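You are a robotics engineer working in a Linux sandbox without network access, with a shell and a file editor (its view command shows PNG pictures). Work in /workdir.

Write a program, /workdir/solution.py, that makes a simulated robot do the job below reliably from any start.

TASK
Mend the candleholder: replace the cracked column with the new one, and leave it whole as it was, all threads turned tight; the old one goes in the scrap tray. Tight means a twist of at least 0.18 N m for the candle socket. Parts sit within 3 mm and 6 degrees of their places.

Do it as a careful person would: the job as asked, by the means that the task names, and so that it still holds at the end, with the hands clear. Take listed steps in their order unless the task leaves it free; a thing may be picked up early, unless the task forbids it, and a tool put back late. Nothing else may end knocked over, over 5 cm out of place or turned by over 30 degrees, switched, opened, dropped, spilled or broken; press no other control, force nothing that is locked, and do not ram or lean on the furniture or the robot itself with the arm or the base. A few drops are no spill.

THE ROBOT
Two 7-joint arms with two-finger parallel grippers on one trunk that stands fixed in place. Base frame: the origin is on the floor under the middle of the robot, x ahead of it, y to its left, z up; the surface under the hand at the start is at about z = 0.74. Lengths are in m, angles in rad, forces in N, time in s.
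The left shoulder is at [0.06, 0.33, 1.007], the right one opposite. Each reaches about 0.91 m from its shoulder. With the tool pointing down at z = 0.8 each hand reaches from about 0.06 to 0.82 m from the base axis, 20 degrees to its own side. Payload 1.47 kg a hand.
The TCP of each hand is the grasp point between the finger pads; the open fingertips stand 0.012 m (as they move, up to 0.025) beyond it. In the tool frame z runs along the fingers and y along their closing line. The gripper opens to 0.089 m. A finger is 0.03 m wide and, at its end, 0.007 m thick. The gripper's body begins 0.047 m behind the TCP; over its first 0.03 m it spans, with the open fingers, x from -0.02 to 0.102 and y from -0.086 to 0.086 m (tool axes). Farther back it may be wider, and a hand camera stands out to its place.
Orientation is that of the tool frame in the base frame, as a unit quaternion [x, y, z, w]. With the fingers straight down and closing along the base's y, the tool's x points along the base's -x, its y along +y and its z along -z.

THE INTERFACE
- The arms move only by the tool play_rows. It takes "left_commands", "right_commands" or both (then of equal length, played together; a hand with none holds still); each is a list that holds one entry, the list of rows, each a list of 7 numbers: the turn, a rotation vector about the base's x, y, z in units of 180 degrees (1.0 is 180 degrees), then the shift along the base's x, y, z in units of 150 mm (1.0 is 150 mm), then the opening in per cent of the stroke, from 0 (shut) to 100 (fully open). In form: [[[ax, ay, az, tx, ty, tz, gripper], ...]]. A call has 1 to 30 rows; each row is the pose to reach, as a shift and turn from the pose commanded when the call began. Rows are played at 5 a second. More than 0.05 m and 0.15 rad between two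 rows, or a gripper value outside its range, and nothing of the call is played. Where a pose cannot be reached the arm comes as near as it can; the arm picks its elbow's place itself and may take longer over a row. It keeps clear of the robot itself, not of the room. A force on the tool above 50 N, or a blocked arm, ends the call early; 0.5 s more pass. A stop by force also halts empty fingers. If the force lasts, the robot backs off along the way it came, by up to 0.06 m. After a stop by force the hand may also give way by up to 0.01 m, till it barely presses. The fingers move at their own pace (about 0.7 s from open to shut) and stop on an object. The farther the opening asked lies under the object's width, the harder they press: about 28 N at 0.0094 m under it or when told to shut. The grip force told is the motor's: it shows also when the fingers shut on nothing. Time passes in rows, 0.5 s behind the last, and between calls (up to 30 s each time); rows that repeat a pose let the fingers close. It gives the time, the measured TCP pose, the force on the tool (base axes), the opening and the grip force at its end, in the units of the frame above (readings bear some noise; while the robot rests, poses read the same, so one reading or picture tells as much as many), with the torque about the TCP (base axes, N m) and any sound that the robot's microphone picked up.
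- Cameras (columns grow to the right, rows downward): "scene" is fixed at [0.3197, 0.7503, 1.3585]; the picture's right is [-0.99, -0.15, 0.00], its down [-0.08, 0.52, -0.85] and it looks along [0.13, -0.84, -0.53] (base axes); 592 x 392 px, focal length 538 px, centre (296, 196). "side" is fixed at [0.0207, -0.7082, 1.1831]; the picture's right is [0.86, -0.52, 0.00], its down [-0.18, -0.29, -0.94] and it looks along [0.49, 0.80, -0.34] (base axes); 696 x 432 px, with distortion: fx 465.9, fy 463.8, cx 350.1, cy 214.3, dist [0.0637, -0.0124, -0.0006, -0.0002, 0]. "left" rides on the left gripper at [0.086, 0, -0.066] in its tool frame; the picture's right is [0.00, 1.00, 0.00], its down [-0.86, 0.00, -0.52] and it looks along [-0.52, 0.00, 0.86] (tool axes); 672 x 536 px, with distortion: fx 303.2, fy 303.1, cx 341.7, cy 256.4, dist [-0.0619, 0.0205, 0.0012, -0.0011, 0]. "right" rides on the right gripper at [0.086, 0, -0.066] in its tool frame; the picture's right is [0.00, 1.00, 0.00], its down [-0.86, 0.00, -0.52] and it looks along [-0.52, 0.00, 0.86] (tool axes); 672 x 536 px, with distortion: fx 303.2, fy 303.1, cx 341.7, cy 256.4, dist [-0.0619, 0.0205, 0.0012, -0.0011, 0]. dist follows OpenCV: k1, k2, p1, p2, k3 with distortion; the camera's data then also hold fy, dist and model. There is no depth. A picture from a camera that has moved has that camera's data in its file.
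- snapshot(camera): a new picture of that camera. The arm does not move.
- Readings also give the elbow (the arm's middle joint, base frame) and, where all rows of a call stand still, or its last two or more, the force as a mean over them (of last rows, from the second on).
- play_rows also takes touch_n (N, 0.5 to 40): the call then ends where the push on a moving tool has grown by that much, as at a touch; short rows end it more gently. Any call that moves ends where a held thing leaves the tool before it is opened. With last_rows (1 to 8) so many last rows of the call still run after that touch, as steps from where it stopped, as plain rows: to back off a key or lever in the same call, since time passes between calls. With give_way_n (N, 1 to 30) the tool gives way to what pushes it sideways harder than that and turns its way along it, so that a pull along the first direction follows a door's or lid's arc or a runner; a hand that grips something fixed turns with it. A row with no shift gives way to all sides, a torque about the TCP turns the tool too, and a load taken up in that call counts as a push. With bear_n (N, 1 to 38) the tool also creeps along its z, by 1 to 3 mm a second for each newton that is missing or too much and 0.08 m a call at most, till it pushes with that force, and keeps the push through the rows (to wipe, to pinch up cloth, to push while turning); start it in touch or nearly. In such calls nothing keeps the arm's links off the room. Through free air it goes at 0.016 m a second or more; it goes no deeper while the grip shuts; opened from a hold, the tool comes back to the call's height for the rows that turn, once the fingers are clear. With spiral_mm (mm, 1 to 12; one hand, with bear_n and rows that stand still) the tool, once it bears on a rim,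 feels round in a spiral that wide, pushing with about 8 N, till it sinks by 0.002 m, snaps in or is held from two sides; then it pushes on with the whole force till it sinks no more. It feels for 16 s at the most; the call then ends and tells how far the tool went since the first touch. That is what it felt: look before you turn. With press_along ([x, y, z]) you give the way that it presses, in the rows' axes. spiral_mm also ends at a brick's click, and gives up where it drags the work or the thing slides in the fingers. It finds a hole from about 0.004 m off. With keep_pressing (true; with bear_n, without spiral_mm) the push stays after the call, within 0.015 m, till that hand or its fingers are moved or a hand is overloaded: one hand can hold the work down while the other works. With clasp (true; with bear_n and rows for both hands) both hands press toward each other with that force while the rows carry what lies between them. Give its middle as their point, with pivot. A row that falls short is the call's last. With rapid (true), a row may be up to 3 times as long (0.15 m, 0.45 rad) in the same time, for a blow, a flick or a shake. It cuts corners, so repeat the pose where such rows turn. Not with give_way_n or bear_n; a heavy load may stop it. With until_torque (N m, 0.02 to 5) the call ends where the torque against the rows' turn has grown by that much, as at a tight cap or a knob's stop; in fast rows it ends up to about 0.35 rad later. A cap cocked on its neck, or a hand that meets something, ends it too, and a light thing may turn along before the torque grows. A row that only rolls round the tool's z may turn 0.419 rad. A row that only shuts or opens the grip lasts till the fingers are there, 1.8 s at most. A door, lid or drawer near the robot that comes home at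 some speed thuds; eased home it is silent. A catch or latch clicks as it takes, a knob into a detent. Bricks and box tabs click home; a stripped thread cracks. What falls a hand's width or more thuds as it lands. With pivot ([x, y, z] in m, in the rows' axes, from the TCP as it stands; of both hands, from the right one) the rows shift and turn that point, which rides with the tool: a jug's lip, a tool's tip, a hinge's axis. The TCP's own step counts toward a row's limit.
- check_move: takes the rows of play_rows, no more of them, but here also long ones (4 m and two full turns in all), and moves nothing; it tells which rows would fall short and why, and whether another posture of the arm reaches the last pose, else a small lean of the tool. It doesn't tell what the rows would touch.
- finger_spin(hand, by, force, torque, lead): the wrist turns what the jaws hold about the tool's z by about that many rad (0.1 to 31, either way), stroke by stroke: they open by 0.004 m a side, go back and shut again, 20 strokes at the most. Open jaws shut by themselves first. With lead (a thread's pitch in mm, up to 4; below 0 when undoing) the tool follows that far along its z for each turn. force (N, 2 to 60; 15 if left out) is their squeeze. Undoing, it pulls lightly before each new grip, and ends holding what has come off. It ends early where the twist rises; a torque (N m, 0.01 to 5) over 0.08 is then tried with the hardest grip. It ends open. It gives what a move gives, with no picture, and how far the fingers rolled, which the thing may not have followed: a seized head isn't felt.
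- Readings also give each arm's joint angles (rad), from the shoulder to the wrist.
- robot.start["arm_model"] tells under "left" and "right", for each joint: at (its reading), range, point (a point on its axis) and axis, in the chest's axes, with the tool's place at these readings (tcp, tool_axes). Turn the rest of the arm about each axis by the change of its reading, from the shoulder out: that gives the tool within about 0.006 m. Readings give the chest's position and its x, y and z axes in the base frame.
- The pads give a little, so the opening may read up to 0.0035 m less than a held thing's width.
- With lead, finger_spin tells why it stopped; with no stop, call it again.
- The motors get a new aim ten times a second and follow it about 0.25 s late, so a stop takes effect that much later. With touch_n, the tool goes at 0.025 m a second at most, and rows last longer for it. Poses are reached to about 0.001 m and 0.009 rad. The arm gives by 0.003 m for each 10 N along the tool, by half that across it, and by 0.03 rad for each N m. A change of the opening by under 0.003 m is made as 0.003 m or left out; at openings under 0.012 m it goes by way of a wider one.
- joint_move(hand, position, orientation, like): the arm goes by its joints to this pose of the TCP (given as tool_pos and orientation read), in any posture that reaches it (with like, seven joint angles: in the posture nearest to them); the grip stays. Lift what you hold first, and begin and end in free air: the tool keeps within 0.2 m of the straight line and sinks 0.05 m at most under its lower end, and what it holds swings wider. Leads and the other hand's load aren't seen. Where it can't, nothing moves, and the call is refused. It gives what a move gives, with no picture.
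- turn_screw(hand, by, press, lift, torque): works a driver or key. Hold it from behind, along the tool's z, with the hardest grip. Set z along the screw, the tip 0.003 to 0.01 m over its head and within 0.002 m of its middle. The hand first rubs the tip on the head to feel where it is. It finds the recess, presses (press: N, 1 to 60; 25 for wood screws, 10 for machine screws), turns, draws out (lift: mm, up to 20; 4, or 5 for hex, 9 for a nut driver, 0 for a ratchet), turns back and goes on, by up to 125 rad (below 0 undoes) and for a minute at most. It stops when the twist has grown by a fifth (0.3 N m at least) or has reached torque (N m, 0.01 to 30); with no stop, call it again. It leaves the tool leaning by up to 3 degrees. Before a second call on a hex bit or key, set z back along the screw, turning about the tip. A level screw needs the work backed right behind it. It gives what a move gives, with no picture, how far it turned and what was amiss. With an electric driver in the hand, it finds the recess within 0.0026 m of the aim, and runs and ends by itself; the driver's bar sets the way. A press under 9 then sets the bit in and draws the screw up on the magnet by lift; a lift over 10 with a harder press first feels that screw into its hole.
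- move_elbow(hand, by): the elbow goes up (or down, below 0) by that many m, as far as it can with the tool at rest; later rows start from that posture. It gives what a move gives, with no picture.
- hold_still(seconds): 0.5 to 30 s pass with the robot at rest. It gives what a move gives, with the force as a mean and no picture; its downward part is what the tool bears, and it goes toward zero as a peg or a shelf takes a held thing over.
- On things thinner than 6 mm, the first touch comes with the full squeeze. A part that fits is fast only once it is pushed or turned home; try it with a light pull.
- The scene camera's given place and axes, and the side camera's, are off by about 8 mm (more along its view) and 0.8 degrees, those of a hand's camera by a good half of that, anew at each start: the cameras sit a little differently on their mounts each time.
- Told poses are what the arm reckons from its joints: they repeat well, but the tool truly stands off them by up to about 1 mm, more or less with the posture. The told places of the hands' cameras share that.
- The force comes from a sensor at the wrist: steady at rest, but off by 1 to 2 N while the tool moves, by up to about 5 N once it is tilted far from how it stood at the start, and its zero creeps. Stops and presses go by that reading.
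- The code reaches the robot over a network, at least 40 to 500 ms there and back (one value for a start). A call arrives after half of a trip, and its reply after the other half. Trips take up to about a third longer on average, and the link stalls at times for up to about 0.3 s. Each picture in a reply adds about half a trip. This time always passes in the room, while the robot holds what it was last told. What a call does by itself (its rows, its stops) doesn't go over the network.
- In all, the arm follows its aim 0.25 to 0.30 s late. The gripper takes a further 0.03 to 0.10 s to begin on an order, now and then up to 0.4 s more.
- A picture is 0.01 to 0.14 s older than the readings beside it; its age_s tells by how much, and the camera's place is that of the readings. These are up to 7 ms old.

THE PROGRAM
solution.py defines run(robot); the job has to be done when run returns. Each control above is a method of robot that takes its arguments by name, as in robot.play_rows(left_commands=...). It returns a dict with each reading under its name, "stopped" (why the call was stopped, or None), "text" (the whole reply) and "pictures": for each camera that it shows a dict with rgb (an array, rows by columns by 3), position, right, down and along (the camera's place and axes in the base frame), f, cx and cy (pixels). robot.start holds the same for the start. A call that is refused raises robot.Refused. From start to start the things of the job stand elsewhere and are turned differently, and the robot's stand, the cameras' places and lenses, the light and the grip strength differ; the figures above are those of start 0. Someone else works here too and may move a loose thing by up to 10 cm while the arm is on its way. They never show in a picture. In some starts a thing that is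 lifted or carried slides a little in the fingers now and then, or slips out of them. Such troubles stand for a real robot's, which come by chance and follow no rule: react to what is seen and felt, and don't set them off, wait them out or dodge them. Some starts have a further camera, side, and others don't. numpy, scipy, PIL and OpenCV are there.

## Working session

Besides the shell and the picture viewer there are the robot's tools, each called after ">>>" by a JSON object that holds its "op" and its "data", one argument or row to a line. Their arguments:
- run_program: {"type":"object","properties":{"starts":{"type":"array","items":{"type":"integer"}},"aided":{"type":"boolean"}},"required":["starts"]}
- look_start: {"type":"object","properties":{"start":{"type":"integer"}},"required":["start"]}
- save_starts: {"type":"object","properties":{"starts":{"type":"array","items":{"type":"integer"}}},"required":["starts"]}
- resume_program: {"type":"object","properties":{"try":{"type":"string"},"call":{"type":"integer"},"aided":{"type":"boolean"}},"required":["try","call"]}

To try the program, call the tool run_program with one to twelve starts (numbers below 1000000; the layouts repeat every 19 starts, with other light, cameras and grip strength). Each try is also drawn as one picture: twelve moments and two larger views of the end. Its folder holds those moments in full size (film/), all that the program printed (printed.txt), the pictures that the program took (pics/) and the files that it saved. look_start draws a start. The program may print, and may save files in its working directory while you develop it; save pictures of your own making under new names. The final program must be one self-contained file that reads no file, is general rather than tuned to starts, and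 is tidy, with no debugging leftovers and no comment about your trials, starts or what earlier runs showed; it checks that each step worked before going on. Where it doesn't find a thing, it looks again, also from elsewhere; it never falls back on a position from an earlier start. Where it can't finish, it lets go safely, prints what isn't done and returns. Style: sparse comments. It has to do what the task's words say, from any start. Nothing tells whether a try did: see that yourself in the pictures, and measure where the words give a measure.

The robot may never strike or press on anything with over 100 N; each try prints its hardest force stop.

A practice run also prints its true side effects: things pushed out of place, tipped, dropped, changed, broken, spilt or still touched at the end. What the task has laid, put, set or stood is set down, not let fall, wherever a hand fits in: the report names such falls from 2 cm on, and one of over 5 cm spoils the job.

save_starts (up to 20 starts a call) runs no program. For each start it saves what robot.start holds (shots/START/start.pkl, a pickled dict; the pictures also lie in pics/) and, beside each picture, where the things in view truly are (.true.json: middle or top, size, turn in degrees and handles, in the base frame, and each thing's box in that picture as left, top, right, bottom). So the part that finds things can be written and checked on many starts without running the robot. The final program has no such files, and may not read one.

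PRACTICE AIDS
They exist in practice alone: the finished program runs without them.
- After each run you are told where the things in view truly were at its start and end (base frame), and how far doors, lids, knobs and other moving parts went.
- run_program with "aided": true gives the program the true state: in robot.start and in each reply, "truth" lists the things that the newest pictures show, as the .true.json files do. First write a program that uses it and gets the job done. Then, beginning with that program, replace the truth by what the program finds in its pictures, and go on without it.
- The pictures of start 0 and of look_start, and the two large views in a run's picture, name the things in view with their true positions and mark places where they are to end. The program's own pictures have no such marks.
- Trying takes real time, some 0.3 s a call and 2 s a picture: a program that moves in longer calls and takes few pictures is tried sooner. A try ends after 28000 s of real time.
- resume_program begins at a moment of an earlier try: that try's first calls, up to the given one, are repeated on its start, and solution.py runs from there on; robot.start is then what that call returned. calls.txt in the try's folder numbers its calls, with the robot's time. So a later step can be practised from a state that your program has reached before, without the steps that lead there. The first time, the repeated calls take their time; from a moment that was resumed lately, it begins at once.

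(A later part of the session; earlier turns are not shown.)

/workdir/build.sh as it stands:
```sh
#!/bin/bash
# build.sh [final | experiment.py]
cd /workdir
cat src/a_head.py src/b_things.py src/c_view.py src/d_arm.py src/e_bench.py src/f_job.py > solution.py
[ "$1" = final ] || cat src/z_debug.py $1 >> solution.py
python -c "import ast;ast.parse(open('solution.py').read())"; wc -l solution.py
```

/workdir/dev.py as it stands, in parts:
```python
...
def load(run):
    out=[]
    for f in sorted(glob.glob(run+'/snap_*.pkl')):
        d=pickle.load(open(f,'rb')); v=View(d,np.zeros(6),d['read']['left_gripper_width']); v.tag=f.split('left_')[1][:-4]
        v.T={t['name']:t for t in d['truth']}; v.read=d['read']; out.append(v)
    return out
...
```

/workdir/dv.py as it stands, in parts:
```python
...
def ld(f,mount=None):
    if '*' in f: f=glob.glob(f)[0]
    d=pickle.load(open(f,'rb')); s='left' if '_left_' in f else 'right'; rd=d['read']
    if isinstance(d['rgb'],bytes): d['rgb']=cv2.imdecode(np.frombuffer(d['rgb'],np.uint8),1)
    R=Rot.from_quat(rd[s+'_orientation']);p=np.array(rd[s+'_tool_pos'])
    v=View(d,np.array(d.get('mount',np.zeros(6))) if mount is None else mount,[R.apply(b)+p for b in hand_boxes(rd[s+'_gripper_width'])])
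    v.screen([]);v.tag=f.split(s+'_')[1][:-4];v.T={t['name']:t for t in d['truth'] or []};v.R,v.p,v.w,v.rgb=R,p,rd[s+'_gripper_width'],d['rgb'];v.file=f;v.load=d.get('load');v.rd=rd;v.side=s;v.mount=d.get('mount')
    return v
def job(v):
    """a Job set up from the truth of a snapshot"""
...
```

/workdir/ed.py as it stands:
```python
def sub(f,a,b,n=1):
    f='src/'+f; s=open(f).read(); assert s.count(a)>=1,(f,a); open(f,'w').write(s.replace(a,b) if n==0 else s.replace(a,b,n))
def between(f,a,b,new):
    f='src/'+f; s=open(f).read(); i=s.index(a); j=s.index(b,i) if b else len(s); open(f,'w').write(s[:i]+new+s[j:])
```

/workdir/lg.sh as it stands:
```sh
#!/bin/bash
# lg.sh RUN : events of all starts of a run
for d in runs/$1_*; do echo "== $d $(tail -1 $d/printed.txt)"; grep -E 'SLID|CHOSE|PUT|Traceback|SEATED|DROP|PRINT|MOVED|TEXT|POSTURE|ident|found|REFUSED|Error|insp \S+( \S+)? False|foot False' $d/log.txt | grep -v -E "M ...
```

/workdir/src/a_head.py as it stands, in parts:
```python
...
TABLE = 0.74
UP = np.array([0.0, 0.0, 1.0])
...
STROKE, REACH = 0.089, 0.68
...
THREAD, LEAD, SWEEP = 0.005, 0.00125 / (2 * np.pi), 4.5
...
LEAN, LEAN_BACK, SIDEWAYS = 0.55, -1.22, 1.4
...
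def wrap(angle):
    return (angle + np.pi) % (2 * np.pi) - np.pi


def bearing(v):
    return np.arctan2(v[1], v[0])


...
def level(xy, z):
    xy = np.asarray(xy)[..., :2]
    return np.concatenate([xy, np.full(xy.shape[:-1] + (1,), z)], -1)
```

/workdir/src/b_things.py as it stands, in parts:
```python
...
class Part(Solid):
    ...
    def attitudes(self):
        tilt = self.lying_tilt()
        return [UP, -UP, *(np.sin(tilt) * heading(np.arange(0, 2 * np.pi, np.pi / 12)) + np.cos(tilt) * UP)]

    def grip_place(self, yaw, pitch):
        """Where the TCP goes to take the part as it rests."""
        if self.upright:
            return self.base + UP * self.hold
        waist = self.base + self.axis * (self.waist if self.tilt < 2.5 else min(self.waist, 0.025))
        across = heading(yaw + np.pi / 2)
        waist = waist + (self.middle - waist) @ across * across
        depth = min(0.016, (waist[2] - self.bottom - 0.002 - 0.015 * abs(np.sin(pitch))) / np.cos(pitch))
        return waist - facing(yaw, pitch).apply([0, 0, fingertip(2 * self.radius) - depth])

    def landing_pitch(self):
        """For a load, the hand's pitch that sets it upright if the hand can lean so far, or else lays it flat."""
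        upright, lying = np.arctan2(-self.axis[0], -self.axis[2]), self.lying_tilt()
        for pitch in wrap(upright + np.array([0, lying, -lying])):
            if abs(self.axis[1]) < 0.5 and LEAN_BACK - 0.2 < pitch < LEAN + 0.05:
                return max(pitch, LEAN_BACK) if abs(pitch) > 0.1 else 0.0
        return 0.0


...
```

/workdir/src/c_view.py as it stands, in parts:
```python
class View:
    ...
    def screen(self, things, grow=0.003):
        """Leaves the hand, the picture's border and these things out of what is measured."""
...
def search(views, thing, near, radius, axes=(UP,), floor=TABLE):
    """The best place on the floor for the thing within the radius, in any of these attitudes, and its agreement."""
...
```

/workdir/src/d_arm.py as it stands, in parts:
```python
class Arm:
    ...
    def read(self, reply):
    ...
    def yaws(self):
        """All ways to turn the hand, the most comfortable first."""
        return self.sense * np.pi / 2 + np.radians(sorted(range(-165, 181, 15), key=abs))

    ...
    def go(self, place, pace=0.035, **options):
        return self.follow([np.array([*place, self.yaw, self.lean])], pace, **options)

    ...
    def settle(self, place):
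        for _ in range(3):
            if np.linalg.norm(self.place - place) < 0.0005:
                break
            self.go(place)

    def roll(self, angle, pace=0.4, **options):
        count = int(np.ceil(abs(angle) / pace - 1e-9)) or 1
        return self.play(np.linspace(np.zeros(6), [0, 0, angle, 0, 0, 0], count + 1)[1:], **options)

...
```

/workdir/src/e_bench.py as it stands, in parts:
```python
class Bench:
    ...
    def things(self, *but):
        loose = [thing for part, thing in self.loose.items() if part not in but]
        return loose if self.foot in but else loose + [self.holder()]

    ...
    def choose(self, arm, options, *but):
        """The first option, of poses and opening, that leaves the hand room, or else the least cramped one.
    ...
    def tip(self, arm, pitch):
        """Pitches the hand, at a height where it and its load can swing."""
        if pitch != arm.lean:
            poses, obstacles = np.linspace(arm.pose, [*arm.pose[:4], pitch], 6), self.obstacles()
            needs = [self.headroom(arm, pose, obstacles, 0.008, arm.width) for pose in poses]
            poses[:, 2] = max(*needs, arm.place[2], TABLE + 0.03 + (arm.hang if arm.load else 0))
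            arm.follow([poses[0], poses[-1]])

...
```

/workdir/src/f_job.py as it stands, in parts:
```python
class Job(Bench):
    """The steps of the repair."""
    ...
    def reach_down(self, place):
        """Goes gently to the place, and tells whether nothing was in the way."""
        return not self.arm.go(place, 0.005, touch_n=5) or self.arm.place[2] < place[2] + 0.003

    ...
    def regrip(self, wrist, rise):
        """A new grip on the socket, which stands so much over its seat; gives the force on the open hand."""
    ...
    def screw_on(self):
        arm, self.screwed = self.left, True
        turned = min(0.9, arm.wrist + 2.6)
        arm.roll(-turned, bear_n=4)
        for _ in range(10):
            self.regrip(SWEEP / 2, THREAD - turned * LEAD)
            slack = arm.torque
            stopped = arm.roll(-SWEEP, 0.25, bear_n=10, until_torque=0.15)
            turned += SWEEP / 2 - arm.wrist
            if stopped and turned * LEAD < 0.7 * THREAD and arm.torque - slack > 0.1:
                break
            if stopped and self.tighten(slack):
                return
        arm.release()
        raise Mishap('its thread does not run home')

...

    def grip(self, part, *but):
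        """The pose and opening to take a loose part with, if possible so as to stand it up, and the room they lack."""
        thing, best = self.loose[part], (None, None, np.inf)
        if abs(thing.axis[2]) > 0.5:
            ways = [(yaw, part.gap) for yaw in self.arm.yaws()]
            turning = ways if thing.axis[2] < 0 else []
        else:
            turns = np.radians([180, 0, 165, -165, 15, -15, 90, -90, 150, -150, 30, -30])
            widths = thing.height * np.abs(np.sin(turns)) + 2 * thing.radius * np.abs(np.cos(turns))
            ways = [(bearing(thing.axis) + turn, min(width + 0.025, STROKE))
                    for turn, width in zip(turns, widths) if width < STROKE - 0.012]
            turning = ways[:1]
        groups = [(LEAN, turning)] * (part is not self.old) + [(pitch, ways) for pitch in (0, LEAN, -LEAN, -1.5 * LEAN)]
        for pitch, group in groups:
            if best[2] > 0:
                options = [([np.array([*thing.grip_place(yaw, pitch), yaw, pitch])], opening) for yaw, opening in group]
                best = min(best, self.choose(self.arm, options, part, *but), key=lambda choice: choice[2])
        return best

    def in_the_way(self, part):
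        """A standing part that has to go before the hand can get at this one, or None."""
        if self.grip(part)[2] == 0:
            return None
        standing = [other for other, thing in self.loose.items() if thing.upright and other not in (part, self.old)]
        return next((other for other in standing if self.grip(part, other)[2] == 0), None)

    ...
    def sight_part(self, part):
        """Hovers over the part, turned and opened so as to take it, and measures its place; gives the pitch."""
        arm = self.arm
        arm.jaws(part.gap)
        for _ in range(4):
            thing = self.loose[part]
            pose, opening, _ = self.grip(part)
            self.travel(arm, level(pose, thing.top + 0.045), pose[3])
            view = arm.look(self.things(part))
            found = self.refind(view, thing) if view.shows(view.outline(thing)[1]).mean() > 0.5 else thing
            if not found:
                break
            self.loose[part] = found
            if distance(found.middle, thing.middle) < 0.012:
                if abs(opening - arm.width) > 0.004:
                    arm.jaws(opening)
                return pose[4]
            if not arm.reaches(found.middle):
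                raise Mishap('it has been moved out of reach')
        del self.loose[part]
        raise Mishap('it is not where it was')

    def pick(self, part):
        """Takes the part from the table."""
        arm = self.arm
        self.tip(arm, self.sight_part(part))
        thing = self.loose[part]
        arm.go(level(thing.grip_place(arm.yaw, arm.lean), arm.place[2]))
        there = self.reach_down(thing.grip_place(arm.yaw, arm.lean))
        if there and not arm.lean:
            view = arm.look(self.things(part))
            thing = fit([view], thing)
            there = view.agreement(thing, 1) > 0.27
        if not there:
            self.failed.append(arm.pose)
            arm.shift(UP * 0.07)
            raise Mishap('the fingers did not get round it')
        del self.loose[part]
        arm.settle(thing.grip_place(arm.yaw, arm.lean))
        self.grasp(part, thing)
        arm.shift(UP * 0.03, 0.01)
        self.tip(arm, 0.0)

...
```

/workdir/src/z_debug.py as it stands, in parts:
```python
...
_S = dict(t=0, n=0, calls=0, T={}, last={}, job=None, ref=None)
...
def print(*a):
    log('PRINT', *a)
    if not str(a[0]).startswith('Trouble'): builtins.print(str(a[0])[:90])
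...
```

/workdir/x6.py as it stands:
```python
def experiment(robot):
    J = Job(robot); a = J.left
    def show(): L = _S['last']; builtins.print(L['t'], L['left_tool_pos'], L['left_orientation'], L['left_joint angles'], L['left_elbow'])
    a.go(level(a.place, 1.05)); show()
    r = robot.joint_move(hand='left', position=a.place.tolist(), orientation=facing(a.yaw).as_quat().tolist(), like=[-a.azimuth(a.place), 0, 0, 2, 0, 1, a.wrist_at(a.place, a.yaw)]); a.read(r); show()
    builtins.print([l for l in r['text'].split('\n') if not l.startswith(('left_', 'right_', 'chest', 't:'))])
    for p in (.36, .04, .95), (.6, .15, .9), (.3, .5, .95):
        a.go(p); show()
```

```bash
cd /workdir && cp -r src src_bak2 && python - <<'E'
exec(open('ed.py').read())
sub('f_job.py','''            stopped = arm.roll(-SWEEP, 0.25, bear_n=10, until_torque=0.15)
''','''            if (turned + SWEEP) * LEAD < 0.95 * THREAD:
                stopped = arm.roll(-SWEEP, 0.25, bear_n=5, until_torque=0.15)
            else:
                stopped = arm.roll(-3.6, 0.12, bear_n=10, until_torque=0.15)
''')
sub('b_things.py','''    def grip_place(self, yaw, pitch):
        """Where the TCP goes to take the part as it rests."""
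        if self.upright:
            return self.base + UP * self.hold
        waist = self.base + self.axis * (self.waist if self.tilt < 2.5 else min(self.waist, 0.025))
''','''    def grip_place(self, yaw, pitch, other_end=False):
        """Where the TCP goes to take the part as it rests."""
        if self.upright:
            return self.base + UP * self.hold
        along = self.height - self.waist if other_end else self.waist
        waist = self.base + self.axis * (along if self.tilt < 2.5 else min(self.waist, 0.025))
''')
sub('b_things.py','''        for pitch in wrap(upright + np.array([0, lying, -lying])):
''','''        held_high = -self.base @ self.axis > self.waist - 0.04
        for pitch in wrap(upright + np.array([0] * int(held_high) + [lying, -lying])):
''')
between('f_job.py','    def grip(self, part, *but):','    def in_the_way','''    def grip(self, part, *but):
        """How to take a loose part, if possible so as to stand it up: pose, opening, lack of room and which end."""
        thing, best = self.loose[part], (None, None, np.inf, False)
        if abs(thing.axis[2]) > 0.5:
            ways = [(yaw, part.gap) for yaw in self.arm.yaws()]
            turning = ways if thing.axis[2] < 0 else []
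        else:
            turns = np.radians([180, 0, 165, -165, 15, -15, 90, -90, 150, -150, 30, -30])
            widths = thing.height * np.abs(np.sin(turns)) + 2 * thing.radius * np.abs(np.cos(turns))
            ways = [(bearing(thing.axis) + turn, min(width + 0.025, STROKE))
                    for turn, width in zip(turns, widths) if width < STROKE - 0.012]
            turning = ways[:1]
        groups = [(LEAN, False, turning)] * (part is not self.old)
        groups += [(pitch, end, ways) for pitch in (0, LEAN, -LEAN, -1.5 * LEAN) for end in (False, True)]
        for pitch, end, group in groups:
            if best[2] > 0:
                options = [([np.array([*thing.grip_place(yaw, pitch, end), yaw, pitch])], gap) for yaw, gap in group]
                best = min(best, (*self.choose(self.arm, options, part, *but), end), key=lambda choice: choice[2])
        return best

''')
sub('f_job.py','''        """Hovers over the part, turned and opened so as to take it, and measures its place; gives the pitch."""''',
'''        """Hovers over the part, turned and opened so as to take it, and measures its place; gives pitch and end."""''')
sub('f_job.py','pose, opening, _ = self.grip(part)','pose, opening, _, end = self.grip(part)')
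sub('f_job.py','                return pose[4]\n','                return pose[4], end\n')
sub('f_job.py','''        self.tip(arm, self.sight_part(part))
        thing = self.loose[part]
        arm.go(level(thing.grip_place(arm.yaw, arm.lean), arm.place[2]))
        there = self.reach_down(thing.grip_place(arm.yaw, arm.lean))
        if there and not arm.lean:
''','''        pitch, end = self.sight_part(part)
        self.tip(arm, pitch)
        thing = self.loose[part]
        arm.go(level(thing.grip_place(arm.yaw, pitch, end), arm.place[2]))
        there = self.reach_down(thing.grip_place(arm.yaw, pitch, end))
        if there and not pitch:
''')
sub('f_job.py','arm.settle(thing.grip_place(arm.yaw, arm.lean))','arm.settle(thing.grip_place(arm.yaw, pitch, end))')
E
cat > t40.py <<'E'
from dv import *
v=ld('runs/025_start45/snap_121_*'); J=job(v); J.tray=(np.array([0.5,-0.3]),0.)
J.loose.pop(J.old,None); J.stack=[J.new,J.gallery,J.socket,J.candle]
J.loose={}; v.screen(J.things()); g,s=search([v],J.chimney,v.T['glass chimney']['centre'],.04,J.chimney.attitudes()); J.loose[J.chimney]=g
print(g.middle,g.axis,J.foot.base); t=time.time(); print(J.grip(J.chimney),time.time()-t)
pose=J.grip(J.chimney)[0]; J.failed.append(pose); print(J.grip(J.chimney))
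E
python t40.py; grep -n "CHOSE\|CHOSE" runs/025_start45/log.txt | tail -3
```

```text
[0.42 0.2  0.77] [ 0.12  0.99 -0.12] [0.51 0.25 0.74]
(array([0.42, 0.16, 0.78, 1.45, 0.  ]), np.float64(0.08860000000000001), 0, True) 0.011444807052612305
(array([0.42, 0.16, 0.78, 1.45, 0.55]), np.float64(0.08860000000000001), 0, True)
129:376 744.9   CHOSE [ 0.59  0.45  0.76  1.96 -0.93] j7 -1.4 (0.0503, 0) ['park', 'turning_spot']
169:502 959.1   CHOSE [0.52 0.04 0.77 1.19 0.55] j7 -1.4 (np.float64(0.047200000000000006), 0) ['sight_part', 'grip']
173:510 972.8   CHOSE [ 0.53  0.05  0.76  4.   -1.03] j7 1.4 (0.0413, 0) ['park', 'turning_spot']
```

```bash
cd /workdir && ./build.sh final
```

```text
1283 solution.py
```

>>> {"op": "run_program", "data": {
  "starts": [52]
}}

```text
start 52: the program ran to its end; ended at 545 s after 299 calls; force stops 0; side effects: none; picture: runs/026_start52/film.png
truly, at the start (base frame, m): marble foot middle [0.323, 0.093, 0.796], turned -27.0 degrees; new column middle [0.355, -0.097, 0.775], turned 12.0 degrees; brass gallery middle [0.323, 0.093, 0.846], turned -27.0 degrees; beeswax stub middle [0.323, 0.093, 0.889], turned -27.0 degrees; glass chimney middle [0.323, 0.093, 0.902], turned -27.0 degrees; candle socket middle [0.323, 0.093, 0.862], turned -27.0 degrees; cracked column middle [0.323, 0.093, 0.803], turned -27.0 degrees; lamp scrap top [0.38, -0.27, 0.744], turned -90.0 degrees; leaflet middle [0.73, 0.107, 0.873], turned -76.0 degrees; scrap tray middle [0.38, -0.27, 0.754], turned -90.0 degrees
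truly, at the end (base frame, m): marble foot middle [0.327, 0.093, 0.796], turned -27.0 degrees; new column middle [0.327, 0.093, 0.803], turned 11.0 degrees; brass gallery middle [0.327, 0.093, 0.846], turned -13.0 degrees; beeswax stub middle [0.327, 0.093, 0.889], turned -28.0 degrees; glass chimney middle [0.327, 0.094, 0.902], turned -29.0 degrees; candle socket middle [0.327, 0.093, 0.862], turned -179.0 degrees; cracked column middle [0.375, -0.258, 0.779], turned -25.0 degrees; lamp scrap top [0.38, -0.27, 0.744], turned -90.0 degrees; scrap tray middle [0.38, -0.27, 0.754], turned -90.0 degrees
The candle socket took a twist of 0.31 N m.
The candleholder is mended.
```

View /workdir/runs/026_start52/film.png

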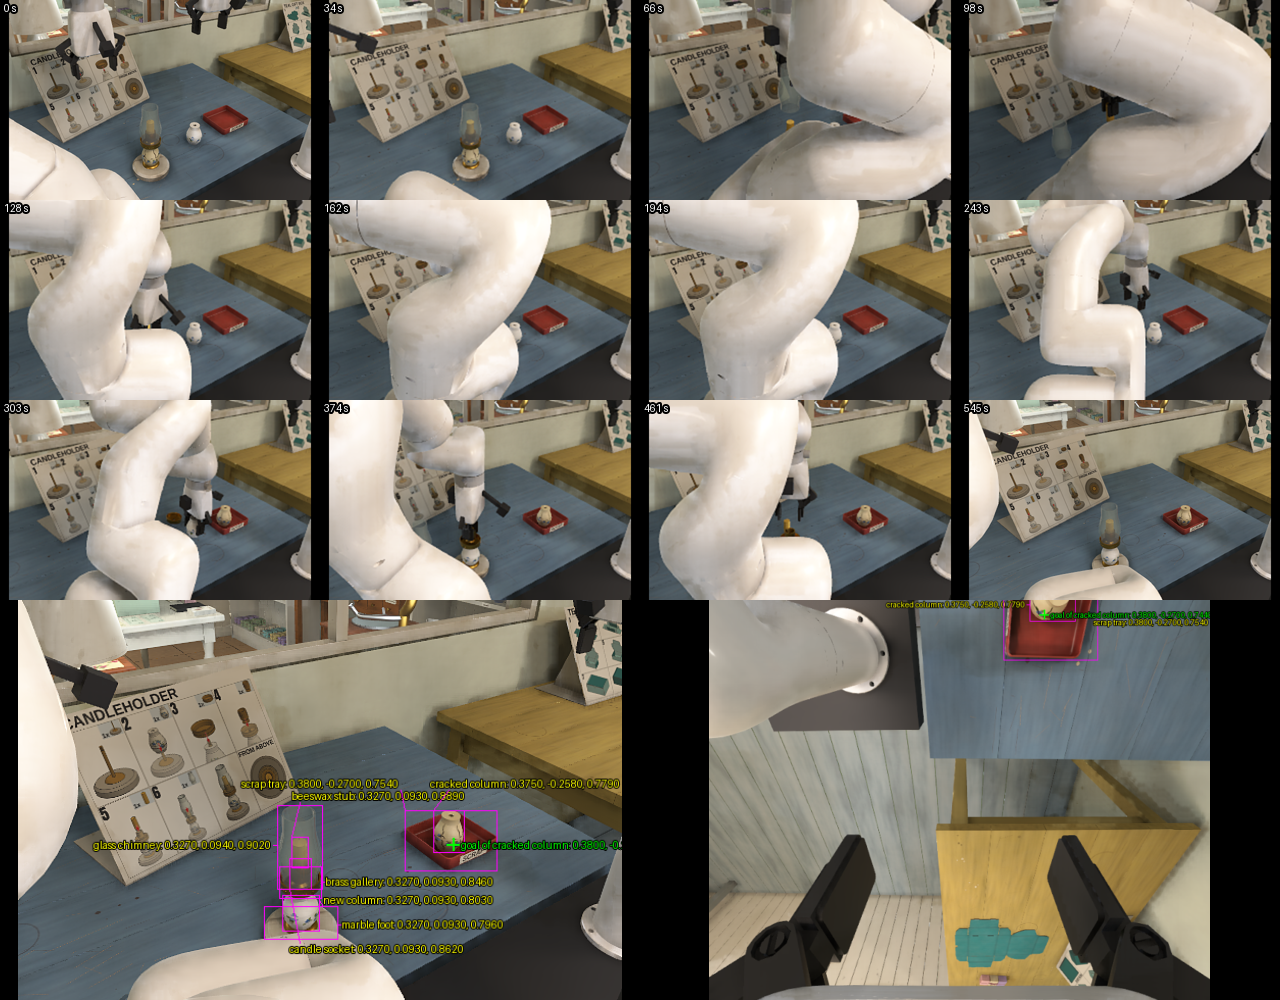

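```bash
cd /workdir
./build.sh
```

```text
1361 solution.py
```

>>> {"op": "run_program", "data": {
  "starts": [53,54,55,56,57,58,59,60,61,62],
  "aided": true
}}

```text
start 53: the program ran to its end; ended at 544 s after 305 calls; force stops 0; side effects: none; picture: runs/027_start53/film.png
truly, at the start (base frame, m): marble foot middle [0.448, 0.167, 0.796], turned -124.0 degrees; new column middle [0.263, 0.035, 0.775], turned -98.0 degrees; brass gallery middle [0.448, 0.167, 0.846], turned -124.0 degrees; beeswax stub middle [0.448, 0.167, 0.889], turned -124.0 degrees; glass chimney middle [0.448, 0.167, 0.902], turned -124.0 degrees; candle socket middle [0.448, 0.167, 0.862], turned -124.0 degrees; cracked column middle [0.448, 0.167, 0.803], turned -124.0 degrees; lamp scrap top [0.38, -0.17, 0.744], turned -90.0 degrees; scrap tray middle [0.38, -0.17, 0.754], turned -90.0 degrees; leaflet middle [0.741, 0.165, 0.873], turned -91.0 degrees
truly, at the end (base frame, m): marble foot middle [0.448, 0.167, 0.796], turned -124.0 degrees; new column middle [0.448, 0.167, 0.803], turned -98.0 degrees; brass gallery middle [0.447, 0.166, 0.846], turned -124.0 degrees; beeswax stub middle [0.448, 0.167, 0.889], turned -124.0 degrees; glass chimney middle [0.448, 0.167, 0.902], turned -125.0 degrees; candle socket middle [0.448, 0.167, 0.862], turned 58.0 degrees; cracked column middle [0.381, -0.177, 0.779], turned -125.0 degrees; lamp scrap top [0.38, -0.17, 0.744], turned -90.0 degrees
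The candle socket took a twist of 0.30 N m.
The candleholder is mended.
t 543.9 calls 305 pics 65 cpu 21

start 54: the program ran to its end; ended at 494 s after 290 calls; force stops 0; side effects: none; picture: runs/027_start54/film.png
truly, at the start (base frame, m): marble foot middle [0.514, 0.244, 0.796], turned -61.0 degrees; new column middle [0.533, 0.03, 0.775], turned -97.0 degrees; brass gallery middle [0.514, 0.244, 0.846], turned -61.0 degrees; beeswax stub middle [0.514, 0.244, 0.889], turned -61.0 degrees; glass chimney middle [0.514, 0.244, 0.902], turned -61.0 degrees; candle socket middle [0.514, 0.244, 0.862], turned -61.0 degrees; cracked column middle [0.514, 0.244, 0.803], turned -61.0 degrees; lamp scrap top [0.48, -0.17, 0.744], turned -90.0 degrees; scrap tray middle [0.48, -0.17, 0.754], turned -90.0 degrees; leaflet middle [0.784, 0.128, 0.873], turned -100.0 degrees
truly, at the end (base frame, m): marble foot middle [0.514, 0.244, 0.796], turned -63.0 degrees; new column middle [0.514, 0.244, 0.803], turned -99.0 degrees; brass gallery middle [0.514, 0.243, 0.846], turned -61.0 degrees; beeswax stub middle [0.514, 0.244, 0.889], turned -60.0 degrees; glass chimney middle [0.514, 0.245, 0.902], turned -61.0 degrees; candle socket middle [0.514, 0.244, 0.862], turned 165.0 degrees; cracked column middle [0.482, -0.177, 0.779], turned -59.0 degrees; lamp scrap top [0.48, -0.17, 0.744], turned -90.0 degrees
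The candle socket took a twist of 0.39 N m.
The candleholder is mended.
t 494.4 calls 290 pics 64 cpu 21

start 55: the program ran to its end; ended at 530 s after 311 calls; force stops 0; side effects: none; picture: runs/027_start55/film.png
truly, at the start (base frame, m): marble foot middle [0.465, 0.195, 0.796], turned -75.0 degrees; new column middle [0.535, 0.035, 0.775], turned 115.0 degrees; brass gallery middle [0.465, 0.195, 0.846], turned -75.0 degrees; beeswax stub middle [0.465, 0.195, 0.889], turned -75.0 degrees; glass chimney middle [0.465, 0.195, 0.902], turned -75.0 degrees; candle socket middle [0.465, 0.195, 0.862], turned -75.0 degrees; cracked column middle [0.465, 0.195, 0.803], turned -75.0 degrees; lamp scrap top [0.43, -0.22, 0.744], turned -90.0 degrees; scrap tray middle [0.43, -0.22, 0.754], turned -90.0 degrees; leaflet middle [0.729, 0.143, 0.873], turned -78.0 degrees
truly, at the end (base frame, m): marble foot middle [0.467, 0.196, 0.796], turned -78.0 degrees; new column middle [0.467, 0.196, 0.803], turned 112.0 degrees; brass gallery middle [0.467, 0.196, 0.846], turned -77.0 degrees; beeswax stub middle [0.467, 0.196, 0.889], turned -75.0 degrees; glass chimney middle [0.466, 0.197, 0.902], turned -75.0 degrees; candle socket middle [0.467, 0.196, 0.862], turned 166.0 degrees; cracked column middle [0.433, -0.216, 0.779], turned -75.0 degrees; lamp scrap top [0.43, -0.22, 0.744], turned -90.0 degrees
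The candle socket took a twist of 0.31 N m.
The candleholder is mended.
t 530.0 calls 311 pics 65 cpu 21

start 56: the program ran to its end; ended at 551 s after 312 calls; force stops 0; side effects: none; picture: runs/027_start56/film.png
truly, at the start (base frame, m): marble foot middle [0.618, 0.159, 0.796], turned -37.0 degrees; new column middle [0.374, 0.035, 0.775], turned 120.0 degrees; brass gallery middle [0.618, 0.159, 0.846], turned -37.0 degrees; beeswax stub middle [0.618, 0.159, 0.889], turned -37.0 degrees; glass chimney middle [0.618, 0.159, 0.902], turned -37.0 degrees; candle socket middle [0.618, 0.159, 0.862], turned -37.0 degrees; cracked column middle [0.618, 0.159, 0.803], turned -37.0 degrees; lamp scrap top [0.445, -0.133, 0.744], turned -110.0 degrees; scrap tray middle [0.445, -0.133, 0.754], turned -110.0 degrees
truly, at the end (base frame, m): marble foot middle [0.618, 0.161, 0.796], turned -35.0 degrees; new column middle [0.618, 0.16, 0.803], turned 121.0 degrees; brass gallery middle [0.617, 0.161, 0.846], turned -37.0 degrees; beeswax stub middle [0.618, 0.16, 0.889], turned -37.0 degrees; glass chimney middle [0.618, 0.161, 0.902], turned -38.0 degrees; candle socket middle [0.618, 0.161, 0.862], turned 147.0 degrees; cracked column middle [0.443, -0.137, 0.779], turned -51.0 degrees; lamp scrap top [0.445, -0.133, 0.744], turned -110.0 degrees
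The candle socket took a twist of 0.35 N m.
The candleholder is mended.
t 550.7 calls 312 pics 63 cpu 19

start 57: the program ran to its end; ended at 708 s after 388 calls; force stops 0; side effects: none; picture: runs/027_start57/film.png
truly, at the start (base frame, m): marble foot middle [0.417, 0.191, 0.796], turned -71.0 degrees; new column middle [0.281, 0.152, 0.775], turned 31.0 degrees; brass gallery middle [0.417, 0.191, 0.846], turned -71.0 degrees; beeswax stub middle [0.417, 0.191, 0.889], turned -71.0 degrees; glass chimney middle [0.417, 0.191, 0.902], turned -71.0 degrees; candle socket middle [0.417, 0.191, 0.862], turned -71.0 degrees; cracked column middle [0.417, 0.191, 0.803], turned -71.0 degrees; lamp scrap top [0.38, -0.22, 0.744], turned -90.0 degrees; scrap tray middle [0.38, -0.22, 0.754], turned -90.0 degrees
truly, at the end (base frame, m): marble foot middle [0.417, 0.189, 0.796], turned -68.0 degrees; new column middle [0.418, 0.189, 0.803], turned 78.0 degrees; brass gallery middle [0.418, 0.189, 0.846], turned -67.0 degrees; beeswax stub middle [0.418, 0.189, 0.889], turned -72.0 degrees; glass chimney middle [0.417, 0.189, 0.902], turned -71.0 degrees; candle socket middle [0.417, 0.189, 0.862], turned -179.0 degrees; cracked column middle [0.38, -0.223, 0.779], turned -67.0 degrees; lamp scrap top [0.38, -0.22, 0.744], turned -90.0 degrees; scrap tray middle [0.38, -0.22, 0.754], turned -90.0 degrees
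The candle socket took a twist of 0.35 N m.
The candleholder is mended.
t 708.2 calls 388 pics 79 cpu 25

start 58: the program ran to its end; ended at 532 s after 310 calls; force stops 0; side effects: none; picture: runs/027_start58/film.png
truly, at the start (base frame, m): marble foot middle [0.326, 0.03, 0.796], turned -56.0 degrees; new column middle [0.317, -0.222, 0.775], turned -170.0 degrees; brass gallery middle [0.326, 0.03, 0.846], turned -56.0 degrees; beeswax stub middle [0.326, 0.03, 0.889], turned -56.0 degrees; glass chimney middle [0.326, 0.03, 0.902], turned -56.0 degrees; candle socket middle [0.326, 0.03, 0.862], turned -56.0 degrees; cracked column middle [0.326, 0.03, 0.803], turned -56.0 degrees; lamp scrap top [0.504, -0.07, 0.744], turned -18.0 degrees; scrap tray middle [0.504, -0.07, 0.754], turned -18.0 degrees
truly, at the end (base frame, m): marble foot middle [0.326, 0.03, 0.796], turned -57.0 degrees; new column middle [0.326, 0.031, 0.803], turned -171.0 degrees; brass gallery middle [0.326, 0.031, 0.846], turned -58.0 degrees; beeswax stub middle [0.326, 0.03, 0.889], turned -56.0 degrees; glass chimney middle [0.326, 0.031, 0.902], turned -57.0 degrees; candle socket middle [0.326, 0.03, 0.862], turned -178.0 degrees; cracked column middle [0.506, -0.069, 0.779], turned -68.0 degrees; lamp scrap top [0.504, -0.07, 0.744], turned -18.0 degrees
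The candle socket took a twist of 0.34 N m.
The candleholder is mended.
t 532.0 calls 310 pics 65 cpu 21

start 59: the program ran to its end; ended at 497 s after 300 calls; force stops 0; side effects: none; picture: runs/027_start59/film.png
truly, at the start (base frame, m): marble foot middle [0.441, 0.143, 0.796], turned -106.0 degrees; new column middle [0.317, 0.036, 0.775], turned -170.0 degrees; brass gallery middle [0.441, 0.143, 0.846], turned -106.0 degrees; beeswax stub middle [0.441, 0.143, 0.889], turned -106.0 degrees; glass chimney middle [0.441, 0.143, 0.902], turned -106.0 degrees; candle socket middle [0.441, 0.143, 0.862], turned -106.0 degrees; cracked column middle [0.441, 0.143, 0.803], turned -106.0 degrees; lamp scrap top [0.38, -0.27, 0.744], turned -90.0 degrees; scrap tray middle [0.38, -0.27, 0.754], turned -90.0 degrees
truly, at the end (base frame, m): marble foot middle [0.446, 0.144, 0.796], turned -102.0 degrees; new column middle [0.446, 0.144, 0.803], turned -170.0 degrees; brass gallery middle [0.446, 0.144, 0.846], turned -103.0 degrees; beeswax stub middle [0.446, 0.144, 0.889], turned -104.0 degrees; glass chimney middle [0.446, 0.145, 0.902], turned -106.0 degrees; candle socket middle [0.446, 0.144, 0.862], turned 137.0 degrees; cracked column middle [0.371, -0.257, 0.779], turned -102.0 degrees; lamp scrap top [0.38, -0.27, 0.744], turned -90.0 degrees; scrap tray middle [0.38, -0.27, 0.754], turned -90.0 degrees
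The candle socket took a twist of 0.34 N m.
The candleholder is mended.
t 496.5 calls 300 pics 63 cpu 21

start 60: the program ran to its end; ended at 529 s after 316 calls; force stops 0; side effects: none; picture: runs/027_start60/film.png
truly, at the start (base frame, m): marble foot middle [0.363, 0.036, 0.796], turned -96.0 degrees; new column middle [0.483, 0.146, 0.775], turned 120.0 degrees; brass gallery middle [0.363, 0.036, 0.846], turned -96.0 degrees; beeswax stub middle [0.363, 0.036, 0.889], turned -96.0 degrees; glass chimney middle [0.363, 0.036, 0.902], turned -96.0 degrees; candle socket middle [0.363, 0.036, 0.862], turned -96.0 degrees; cracked column middle [0.363, 0.036, 0.803], turned -96.0 degrees; lamp scrap top [0.385, -0.131, 0.744], turned -152.0 degrees; scrap tray middle [0.385, -0.131, 0.754], turned -152.0 degrees
truly, at the end (base frame, m): marble foot middle [0.364, 0.033, 0.796], turned -94.0 degrees; new column middle [0.364, 0.033, 0.803], turned 155.0 degrees; brass gallery middle [0.363, 0.033, 0.846], turned -92.0 degrees; beeswax stub middle [0.363, 0.033, 0.889], turned -97.0 degrees; glass chimney middle [0.364, 0.033, 0.902], turned -96.0 degrees; candle socket middle [0.364, 0.033, 0.862], turned -129.0 degrees; cracked column middle [0.385, -0.131, 0.779], turned -97.0 degrees; lamp scrap top [0.385, -0.131, 0.744], turned -152.0 degrees
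The candle socket took a twist of 0.43 N m.
The candleholder is mended.
t 529.2 calls 316 pics 64 cpu 21

start 61: the program ran to its end; ended at 540 s after 311 calls; force stops 0; side effects: none; picture: runs/027_start61/film.png
truly, at the start (base frame, m): marble foot middle [0.386, 0.154, 0.796], turned -168.0 degrees; new column middle [0.47, 0.026, 0.775], turned -154.0 degrees; brass gallery middle [0.386, 0.154, 0.846], turned -168.0 degrees; beeswax stub middle [0.386, 0.154, 0.889], turned -168.0 degrees; glass chimney middle [0.386, 0.154, 0.902], turned -168.0 degrees; candle socket middle [0.386, 0.154, 0.862], turned -168.0 degrees; cracked column middle [0.386, 0.154, 0.803], turned -168.0 degrees; lamp scrap top [0.38, -0.17, 0.744], turned -90.0 degrees; scrap tray middle [0.38, -0.17, 0.754], turned -90.0 degrees; leaflet middle [0.685, 0.14, 0.873], turned -107.0 degrees
truly, at the end (base frame, m): marble foot middle [0.39, 0.15, 0.796], turned -169.0 degrees; new column middle [0.391, 0.149, 0.803], turned -101.0 degrees; brass gallery middle [0.391, 0.149, 0.846], turned -171.0 degrees; beeswax stub middle [0.391, 0.149, 0.889], turned -169.0 degrees; glass chimney middle [0.391, 0.149, 0.902], turned -168.0 degrees; candle socket middle [0.39, 0.15, 0.862], turned -170.0 degrees; cracked column middle [0.381, -0.175, 0.779], turned -147.0 degrees; lamp scrap top [0.38, -0.17, 0.744], turned -90.0 degrees
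The candle socket took a twist of 0.36 N m.
The candleholder is mended.
t 540.3 calls 311 pics 66 cpu 22

start 62: the program ran to its end; ended at 547 s after 301 calls; force stops 0; side effects: none; picture: runs/027_start62/film.png
truly, at the start (base frame, m): marble foot middle [0.372, 0.162, 0.796], turned -82.0 degrees; new column middle [0.448, 0.004, 0.775], turned -128.0 degrees; brass gallery middle [0.372, 0.162, 0.846], turned -82.0 degrees; beeswax stub middle [0.372, 0.162, 0.889], turned -82.0 degrees; glass chimney middle [0.372, 0.162, 0.902], turned -82.0 degrees; candle socket middle [0.372, 0.162, 0.862], turned -82.0 degrees; cracked column middle [0.372, 0.162, 0.803], turned -82.0 degrees; lamp scrap top [0.38, -0.17, 0.744], turned -90.0 degrees; scrap tray middle [0.38, -0.17, 0.754], turned -90.0 degrees
truly, at the end (base frame, m): marble foot middle [0.38, 0.168, 0.796], turned -62.0 degrees; new column middle [0.38, 0.168, 0.803], turned -129.0 degrees; brass gallery middle [0.381, 0.168, 0.846], turned -64.0 degrees; beeswax stub middle [0.38, 0.168, 0.889], turned -82.0 degrees; glass chimney middle [0.381, 0.169, 0.902], turned -82.0 degrees; candle socket middle [0.38, 0.168, 0.862], turned -85.0 degrees; cracked column middle [0.38, -0.176, 0.779], turned -62.0 degrees
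The candle socket took a twist of 0.34 N m.
The candleholder is mended.
t 547.2 calls 301 pics 64 cpu 20
```

```bash
cd /workdir; ./lg.sh 027 170 | cut -c1-170 | grep -v -E "MOVED (new|brass|candle|cracked|beeswax)" | head -70; grep -E "footyaw.*screw" runs/027_start62/log.txt | sed -e "s/'//g" -e 's/  */ /g' -e 's/\[fetch.*take_off, //' -e 's/\[assemble, //'| cut -c1-170
```

```text
== runs/027_start53 t 543.9 calls 305 pics 65 cpu 21
252 462.7 PRINT The candle socket took a twist of 0.30 N m.
255 465.1 SEATED candle socket None 1 52
== runs/027_start54 t 494.4 calls 290 pics 64 cpu 21
243 427.8 PRINT The candle socket took a twist of 0.39 N m.
== runs/027_start55 t 530.0 calls 311 pics 65 cpu 21
264 458.5 PRINT The candle socket took a twist of 0.31 N m.
267 460.9 SEATED candle socket None 1 52
== runs/027_start56 t 550.7 calls 312 pics 63 cpu 19
260 473.2 PRINT The candle socket took a twist of 0.35 N m.
== runs/027_start57 t 708.2 calls 388 pics 79 cpu 25
132 261.5 POSTURE unbent [-0.394, -0.873, -0.023, 2.281, -0.019, 1.738, -1.974]
155 315.4 POSTURE unbent [-0.393, -0.878, -0.023, 2.288, -0.019, 1.73, -1.981]
210 398.5 SLID candle socket [ 24.9 -79.7 144.4] tilt 90 w 0.0 z 0.8993 [assemble, travel]
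210 398.5 TEXT [stopped in row 5 (left hand): the held thing left the tool] [assemble, travel]
211 399.9 PRINT Trouble with the candle socket: it is not in the fingers.
222 418.0 ident candle socket True (array([0.59, 0.1 , 0.75]), array([ 0.98, -0.17, 0.09]), array([-0.2, -0.8, -0.4])) true tilt 90 49
222 418.0 found candle socket loose
224 428.6 POSTURE unbent [-0.396, -0.878, -0.023, 2.285, -0.017, 1.737, -1.979]
238 455.0 SLID candle socket [-1.2 -0.3 14.7] tilt 90 w 0.04 z 0.8087 [park, carry, travel]
248 470.9 ident candle socket True (array([0.48, 0.4 , 0.75]), array([-0.01, 1. , 0.09]), array([ 0.4, -1.7, -0.4])) true tilt 90 55
259 495.9 SLID candle socket [-5. -0.3 21.3] tilt 58 w 0.0305 z 0.8153 [fetch, pick, tip]
262 505.6 SLID candle socket [-4.9 0.1 20.6] tilt 5 w 0.0305 z 0.8152 [park, set_down, tip]
340 635.0 PRINT The candle socket took a twist of 0.35 N m.
== runs/027_start58 t 532.0 calls 310 pics 65 cpu 21
109 203.9 SLID candle socket [-0.5 -1.4 24.3] tilt 0 w 0.0293 z 0.8263 [park, carry, travel]
110 205.6 SLID candle socket [-0.7 -1.1 27.1] tilt 0 w 0.0288 z 0.8091 [park, carry, travel]
261 457.2 PRINT The candle socket took a twist of 0.34 N m.
264 459.5 SEATED candle socket None 1 52
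== runs/027_start59 t 496.5 calls 300 pics 63 cpu 21
253 431.1 PRINT The candle socket took a twist of 0.34 N m.
== runs/027_start60 t 529.2 calls 316 pics 64 cpu 21
219 379.1 TEXT [the left tool went since the first touch: [0.001, -0.0012, -0.001]] [assemble, push_home]
270 464.1 PRINT The candle socket took a twist of 0.43 N m.
== runs/027_start61 t 540.3 calls 311 pics 66 cpu 22
50 107.8 POSTURE unbent [-0.398, -0.876, -0.024, 2.283, -0.017, 1.733, -1.984]
68 137.1 MOVED marble foot [0.386, 0.154, 0.796] -> [0.385, 0.15, 0.797] -163.0 tilt 0 hand [0.385, 0.1513, 0.8871] [fetch, take_off, unscrew, roll]
260 463.4 PRINT The candle socket took a twist of 0.36 N m.
263 465.9 SEATED candle socket None 1 53
285 501.1 TEXT [the left tool went since the first touch: [-0.0007, 0.0007, -0.0194], stopped in row 5 (left hand): it sank and bears again, or is held from two sides] [a
== runs/027_start62 t 547.2 calls 301 pics 64 cpu 20
33 77.3 POSTURE unbent [-0.394, -0.873, -0.023, 2.283, -0.017, 1.733, -1.988]
52 116.3 POSTURE unbent [-0.41, -0.873, -0.01, 2.285, -0.016, 1.733, -1.988]
258 480.4 PRINT The candle socket took a twist of 0.34 N m.
70 144.9 . {bear_n: 12} False [0.3715, 0.1626, 0.8874] F [-8.5, 3.4, 13.2] Tz -0.03 w 0.0288 j7 -1.456 footyaw -82.0 unscrew, roll]
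71 147.9 . {bear_n: 2, until_torque: 0.15} False [0.3727, 0.1619, 0.8879] F [-2.5, 0.2, 5.3] Tz -0.03 w 0.0288 j7 2.0 footyaw -74.0 unscrew, roll]
78 159.7 . {bear_n: 2, until_torque: 0.15} False [0.3725, 0.1624, 0.8878] F [-0.8, -2.5, 1.7] Tz -0.02 w 0.0296 j7 1.85 footyaw -74.0 unscrew, roll]
85 171.5 . {bear_n: 2, until_torque: 0.15} False [0.3746, 0.1629, 0.8884] F [3.8, -0.2, 2.7] Tz -0.04 w 0.03 j7 1.817 footyaw -71.0 unscrew, roll]
93 184.3 . {bear_n: 2, until_torque: 0.15} False [0.3759, 0.1655, 0.8887] F [2.8, 0.5, 1.9] Tz -0.04 w 0.03 j7 1.836 footyaw -65.0 unscrew, roll]
100 195.5 . {bear_n: 2, until_torque: 0.15} False [0.3787, 0.1664, 0.8902] F [3.2, -1.9, 2.8] Tz -0.02 w 0.03 j7 1.883 footyaw -62.0 unscrew, roll]
106 206.9 . {bear_n: 2, until_torque: 0.15} False [0.3789, 0.1667, 0.8908] F [-3.0, -2.3, 2.2] Tz -0.02 w 0.0292 j7 1.937 footyaw -62.0 unscrew, roll]
112 217.6 . {bear_n: 2, until_torque: 0.15} False [0.3794, 0.1666, 0.8919] F [-2.0, -2.3, 2.7] Tz 0.01 w 0.0304 j7 1.995 footyaw -62.0 unscrew, roll]
113 219.7 . {touch_n: 10} False [0.379, 0.1673, 0.895] F [0.9, -2.6, -2.8] Tz -0.01 w 0.0304 j7 1.99 footyaw -62.0 unscrew, go]
215 397.6 . {bear_n: 4} False [0.3795, 0.1678, 0.8903] F [0.9, 2.2, 3.2] Tz 0.02 w 0.0304 j7 -1.977 footyaw -62.0 screw_on, roll]
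221 409.4 . {bear_n: 5, until_torque: 0.15} False [0.3789, 0.1673, 0.8893] F [-6.3, 1.2, 5.5] Tz 0.01 w 0.0292 j7 -2.238 footyaw -62.0 screw_on, roll]
227 422.1 . {bear_n: 5, until_torque: 0.15} False [0.3791, 0.1671, 0.8893] F [-5.7, 2.2, 5.0] Tz 0.01 w 0.0292 j7 -2.253 footyaw -62.0 screw_on, roll]
235 438.1 . {bear_n: 5, until_torque: 0.15} False [0.3781, 0.1673, 0.8876] F [-5.0, -1.1, 4.1] Tz 0.03 w 0.0292 j7 -2.26 footyaw -62.0 screw_on, roll]
241 450.2 . {bear_n: 5, until_torque: 0.15} False [0.3792, 0.168, 0.8874] F [-3.0, 1.3, 4.2] Tz 0.02 w 0.0296 j7 -2.251 footyaw -62.0 screw_on, roll]
247 462.3 . {bear_n: 5, until_torque: 0.15} False [0.38, 0.168, 0.8862] F [0.0, 0.2, 3.3] Tz 0.04 w 0.03 j7 -2.25 footyaw -62.0 screw_on, roll]
255 477.1 . {bear_n: 10, until_torque: 0.15} True [0.3817, 0.1662, 0.8854] F [-1.1, 1.0, -0.4] Tz -0.13 w 0.0288 j7 -0.257 footyaw -62.0 screw_on, roll]
256 478.2 . {bear_n: 8, keep_pressing: True} False [0.3816, 0.1661, 0.8853] F [-5.7, 2.7, 10.6] Tz 0.2 w 0.0288 j7 -0.312 footyaw -62.0 screw_on, tighten, roll]
257 479.3 . {bear_n: 8, keep_pressing: True} False [0.3816, 0.166, 0.8853] F [-5.4, 2.1, 8.7] Tz 0.28 w 0.0288 j7 -0.38 footyaw -62.0 screw_on, tighten, roll]
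258 480.4 . {bear_n: 8, keep_pressing: True} False [0.3817, 0.1658, 0.8853] F [-4.9, 1.8, 8.2] Tz 0.34 w 0.0288 j7 -0.45 footyaw -62.0 screw_on, tighten, roll]
```

```bash
cd /workdir; python - <<'E'
import pickle,glob
d=pickle.load(open(sorted(glob.glob('runs/027_start62/snap_*regrip*'))[1],'rb')); print(d['mount'])
open('x7.py','w').write('''
def experiment(robot):
    job = Job(robot); arm = job.left
    arm.camera.mount = np.array(%r); arm.grip = 0
    job.stack = [job.old, job.gallery, job.socket]
    job.foot.base = level(arm.place, TABLE); job.tray = (np.array([0.38, -0.17]), 0)
    turned = 8.0
    def foot():
        t = _S['T']['marble foot']; return np.array([*(1e3 * np.array(t['centre'][:2])), t['yaw']])
    for name, opts in [('b12', dict(bear_n=12)), ('b5g2', dict(bear_n=5, give_way_n=2)), ('g1', dict(give_way_n=1)), ('b2', dict(bear_n=2)), ('b18', dict(bear_n=18))]:
        out = []
        try:
            for way in (1, 1, 1, -1, -1, -1) * 2:
                job.regrip(-way * SWEEP / 2, turned * LEAD)
                before = foot(); w = arm.wrist
                st = arm.roll(way * SWEEP, 0.35 if way > 0 else 0.25, until_torque=0.15, **opts)
                turned += arm.wrist - w
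                d = foot() - before; F = _S['last']['left_ft_force']
                out.append('%%+.0f/%%.0f/%%.0fN/%%.1f%%s' %% (d[2], np.hypot(*d[:2]), np.hypot(*F[:2]), np.degrees(np.arccos(-arm.turn.as_matrix()[2, 2])), '!' * st))
        except Exception as e: out.append(repr(e)[:200])
        builtins.print(name, ' '.join(out))
''' % d['mount'])
E
./build.sh x7.py
```

```text
[0.0013682777492300684, -0.0038668786254204114, 0.004714640495787454, 0.004612380078112764, 0.003025156772070382, 0.005423795800184598]
1382 solution.py
```

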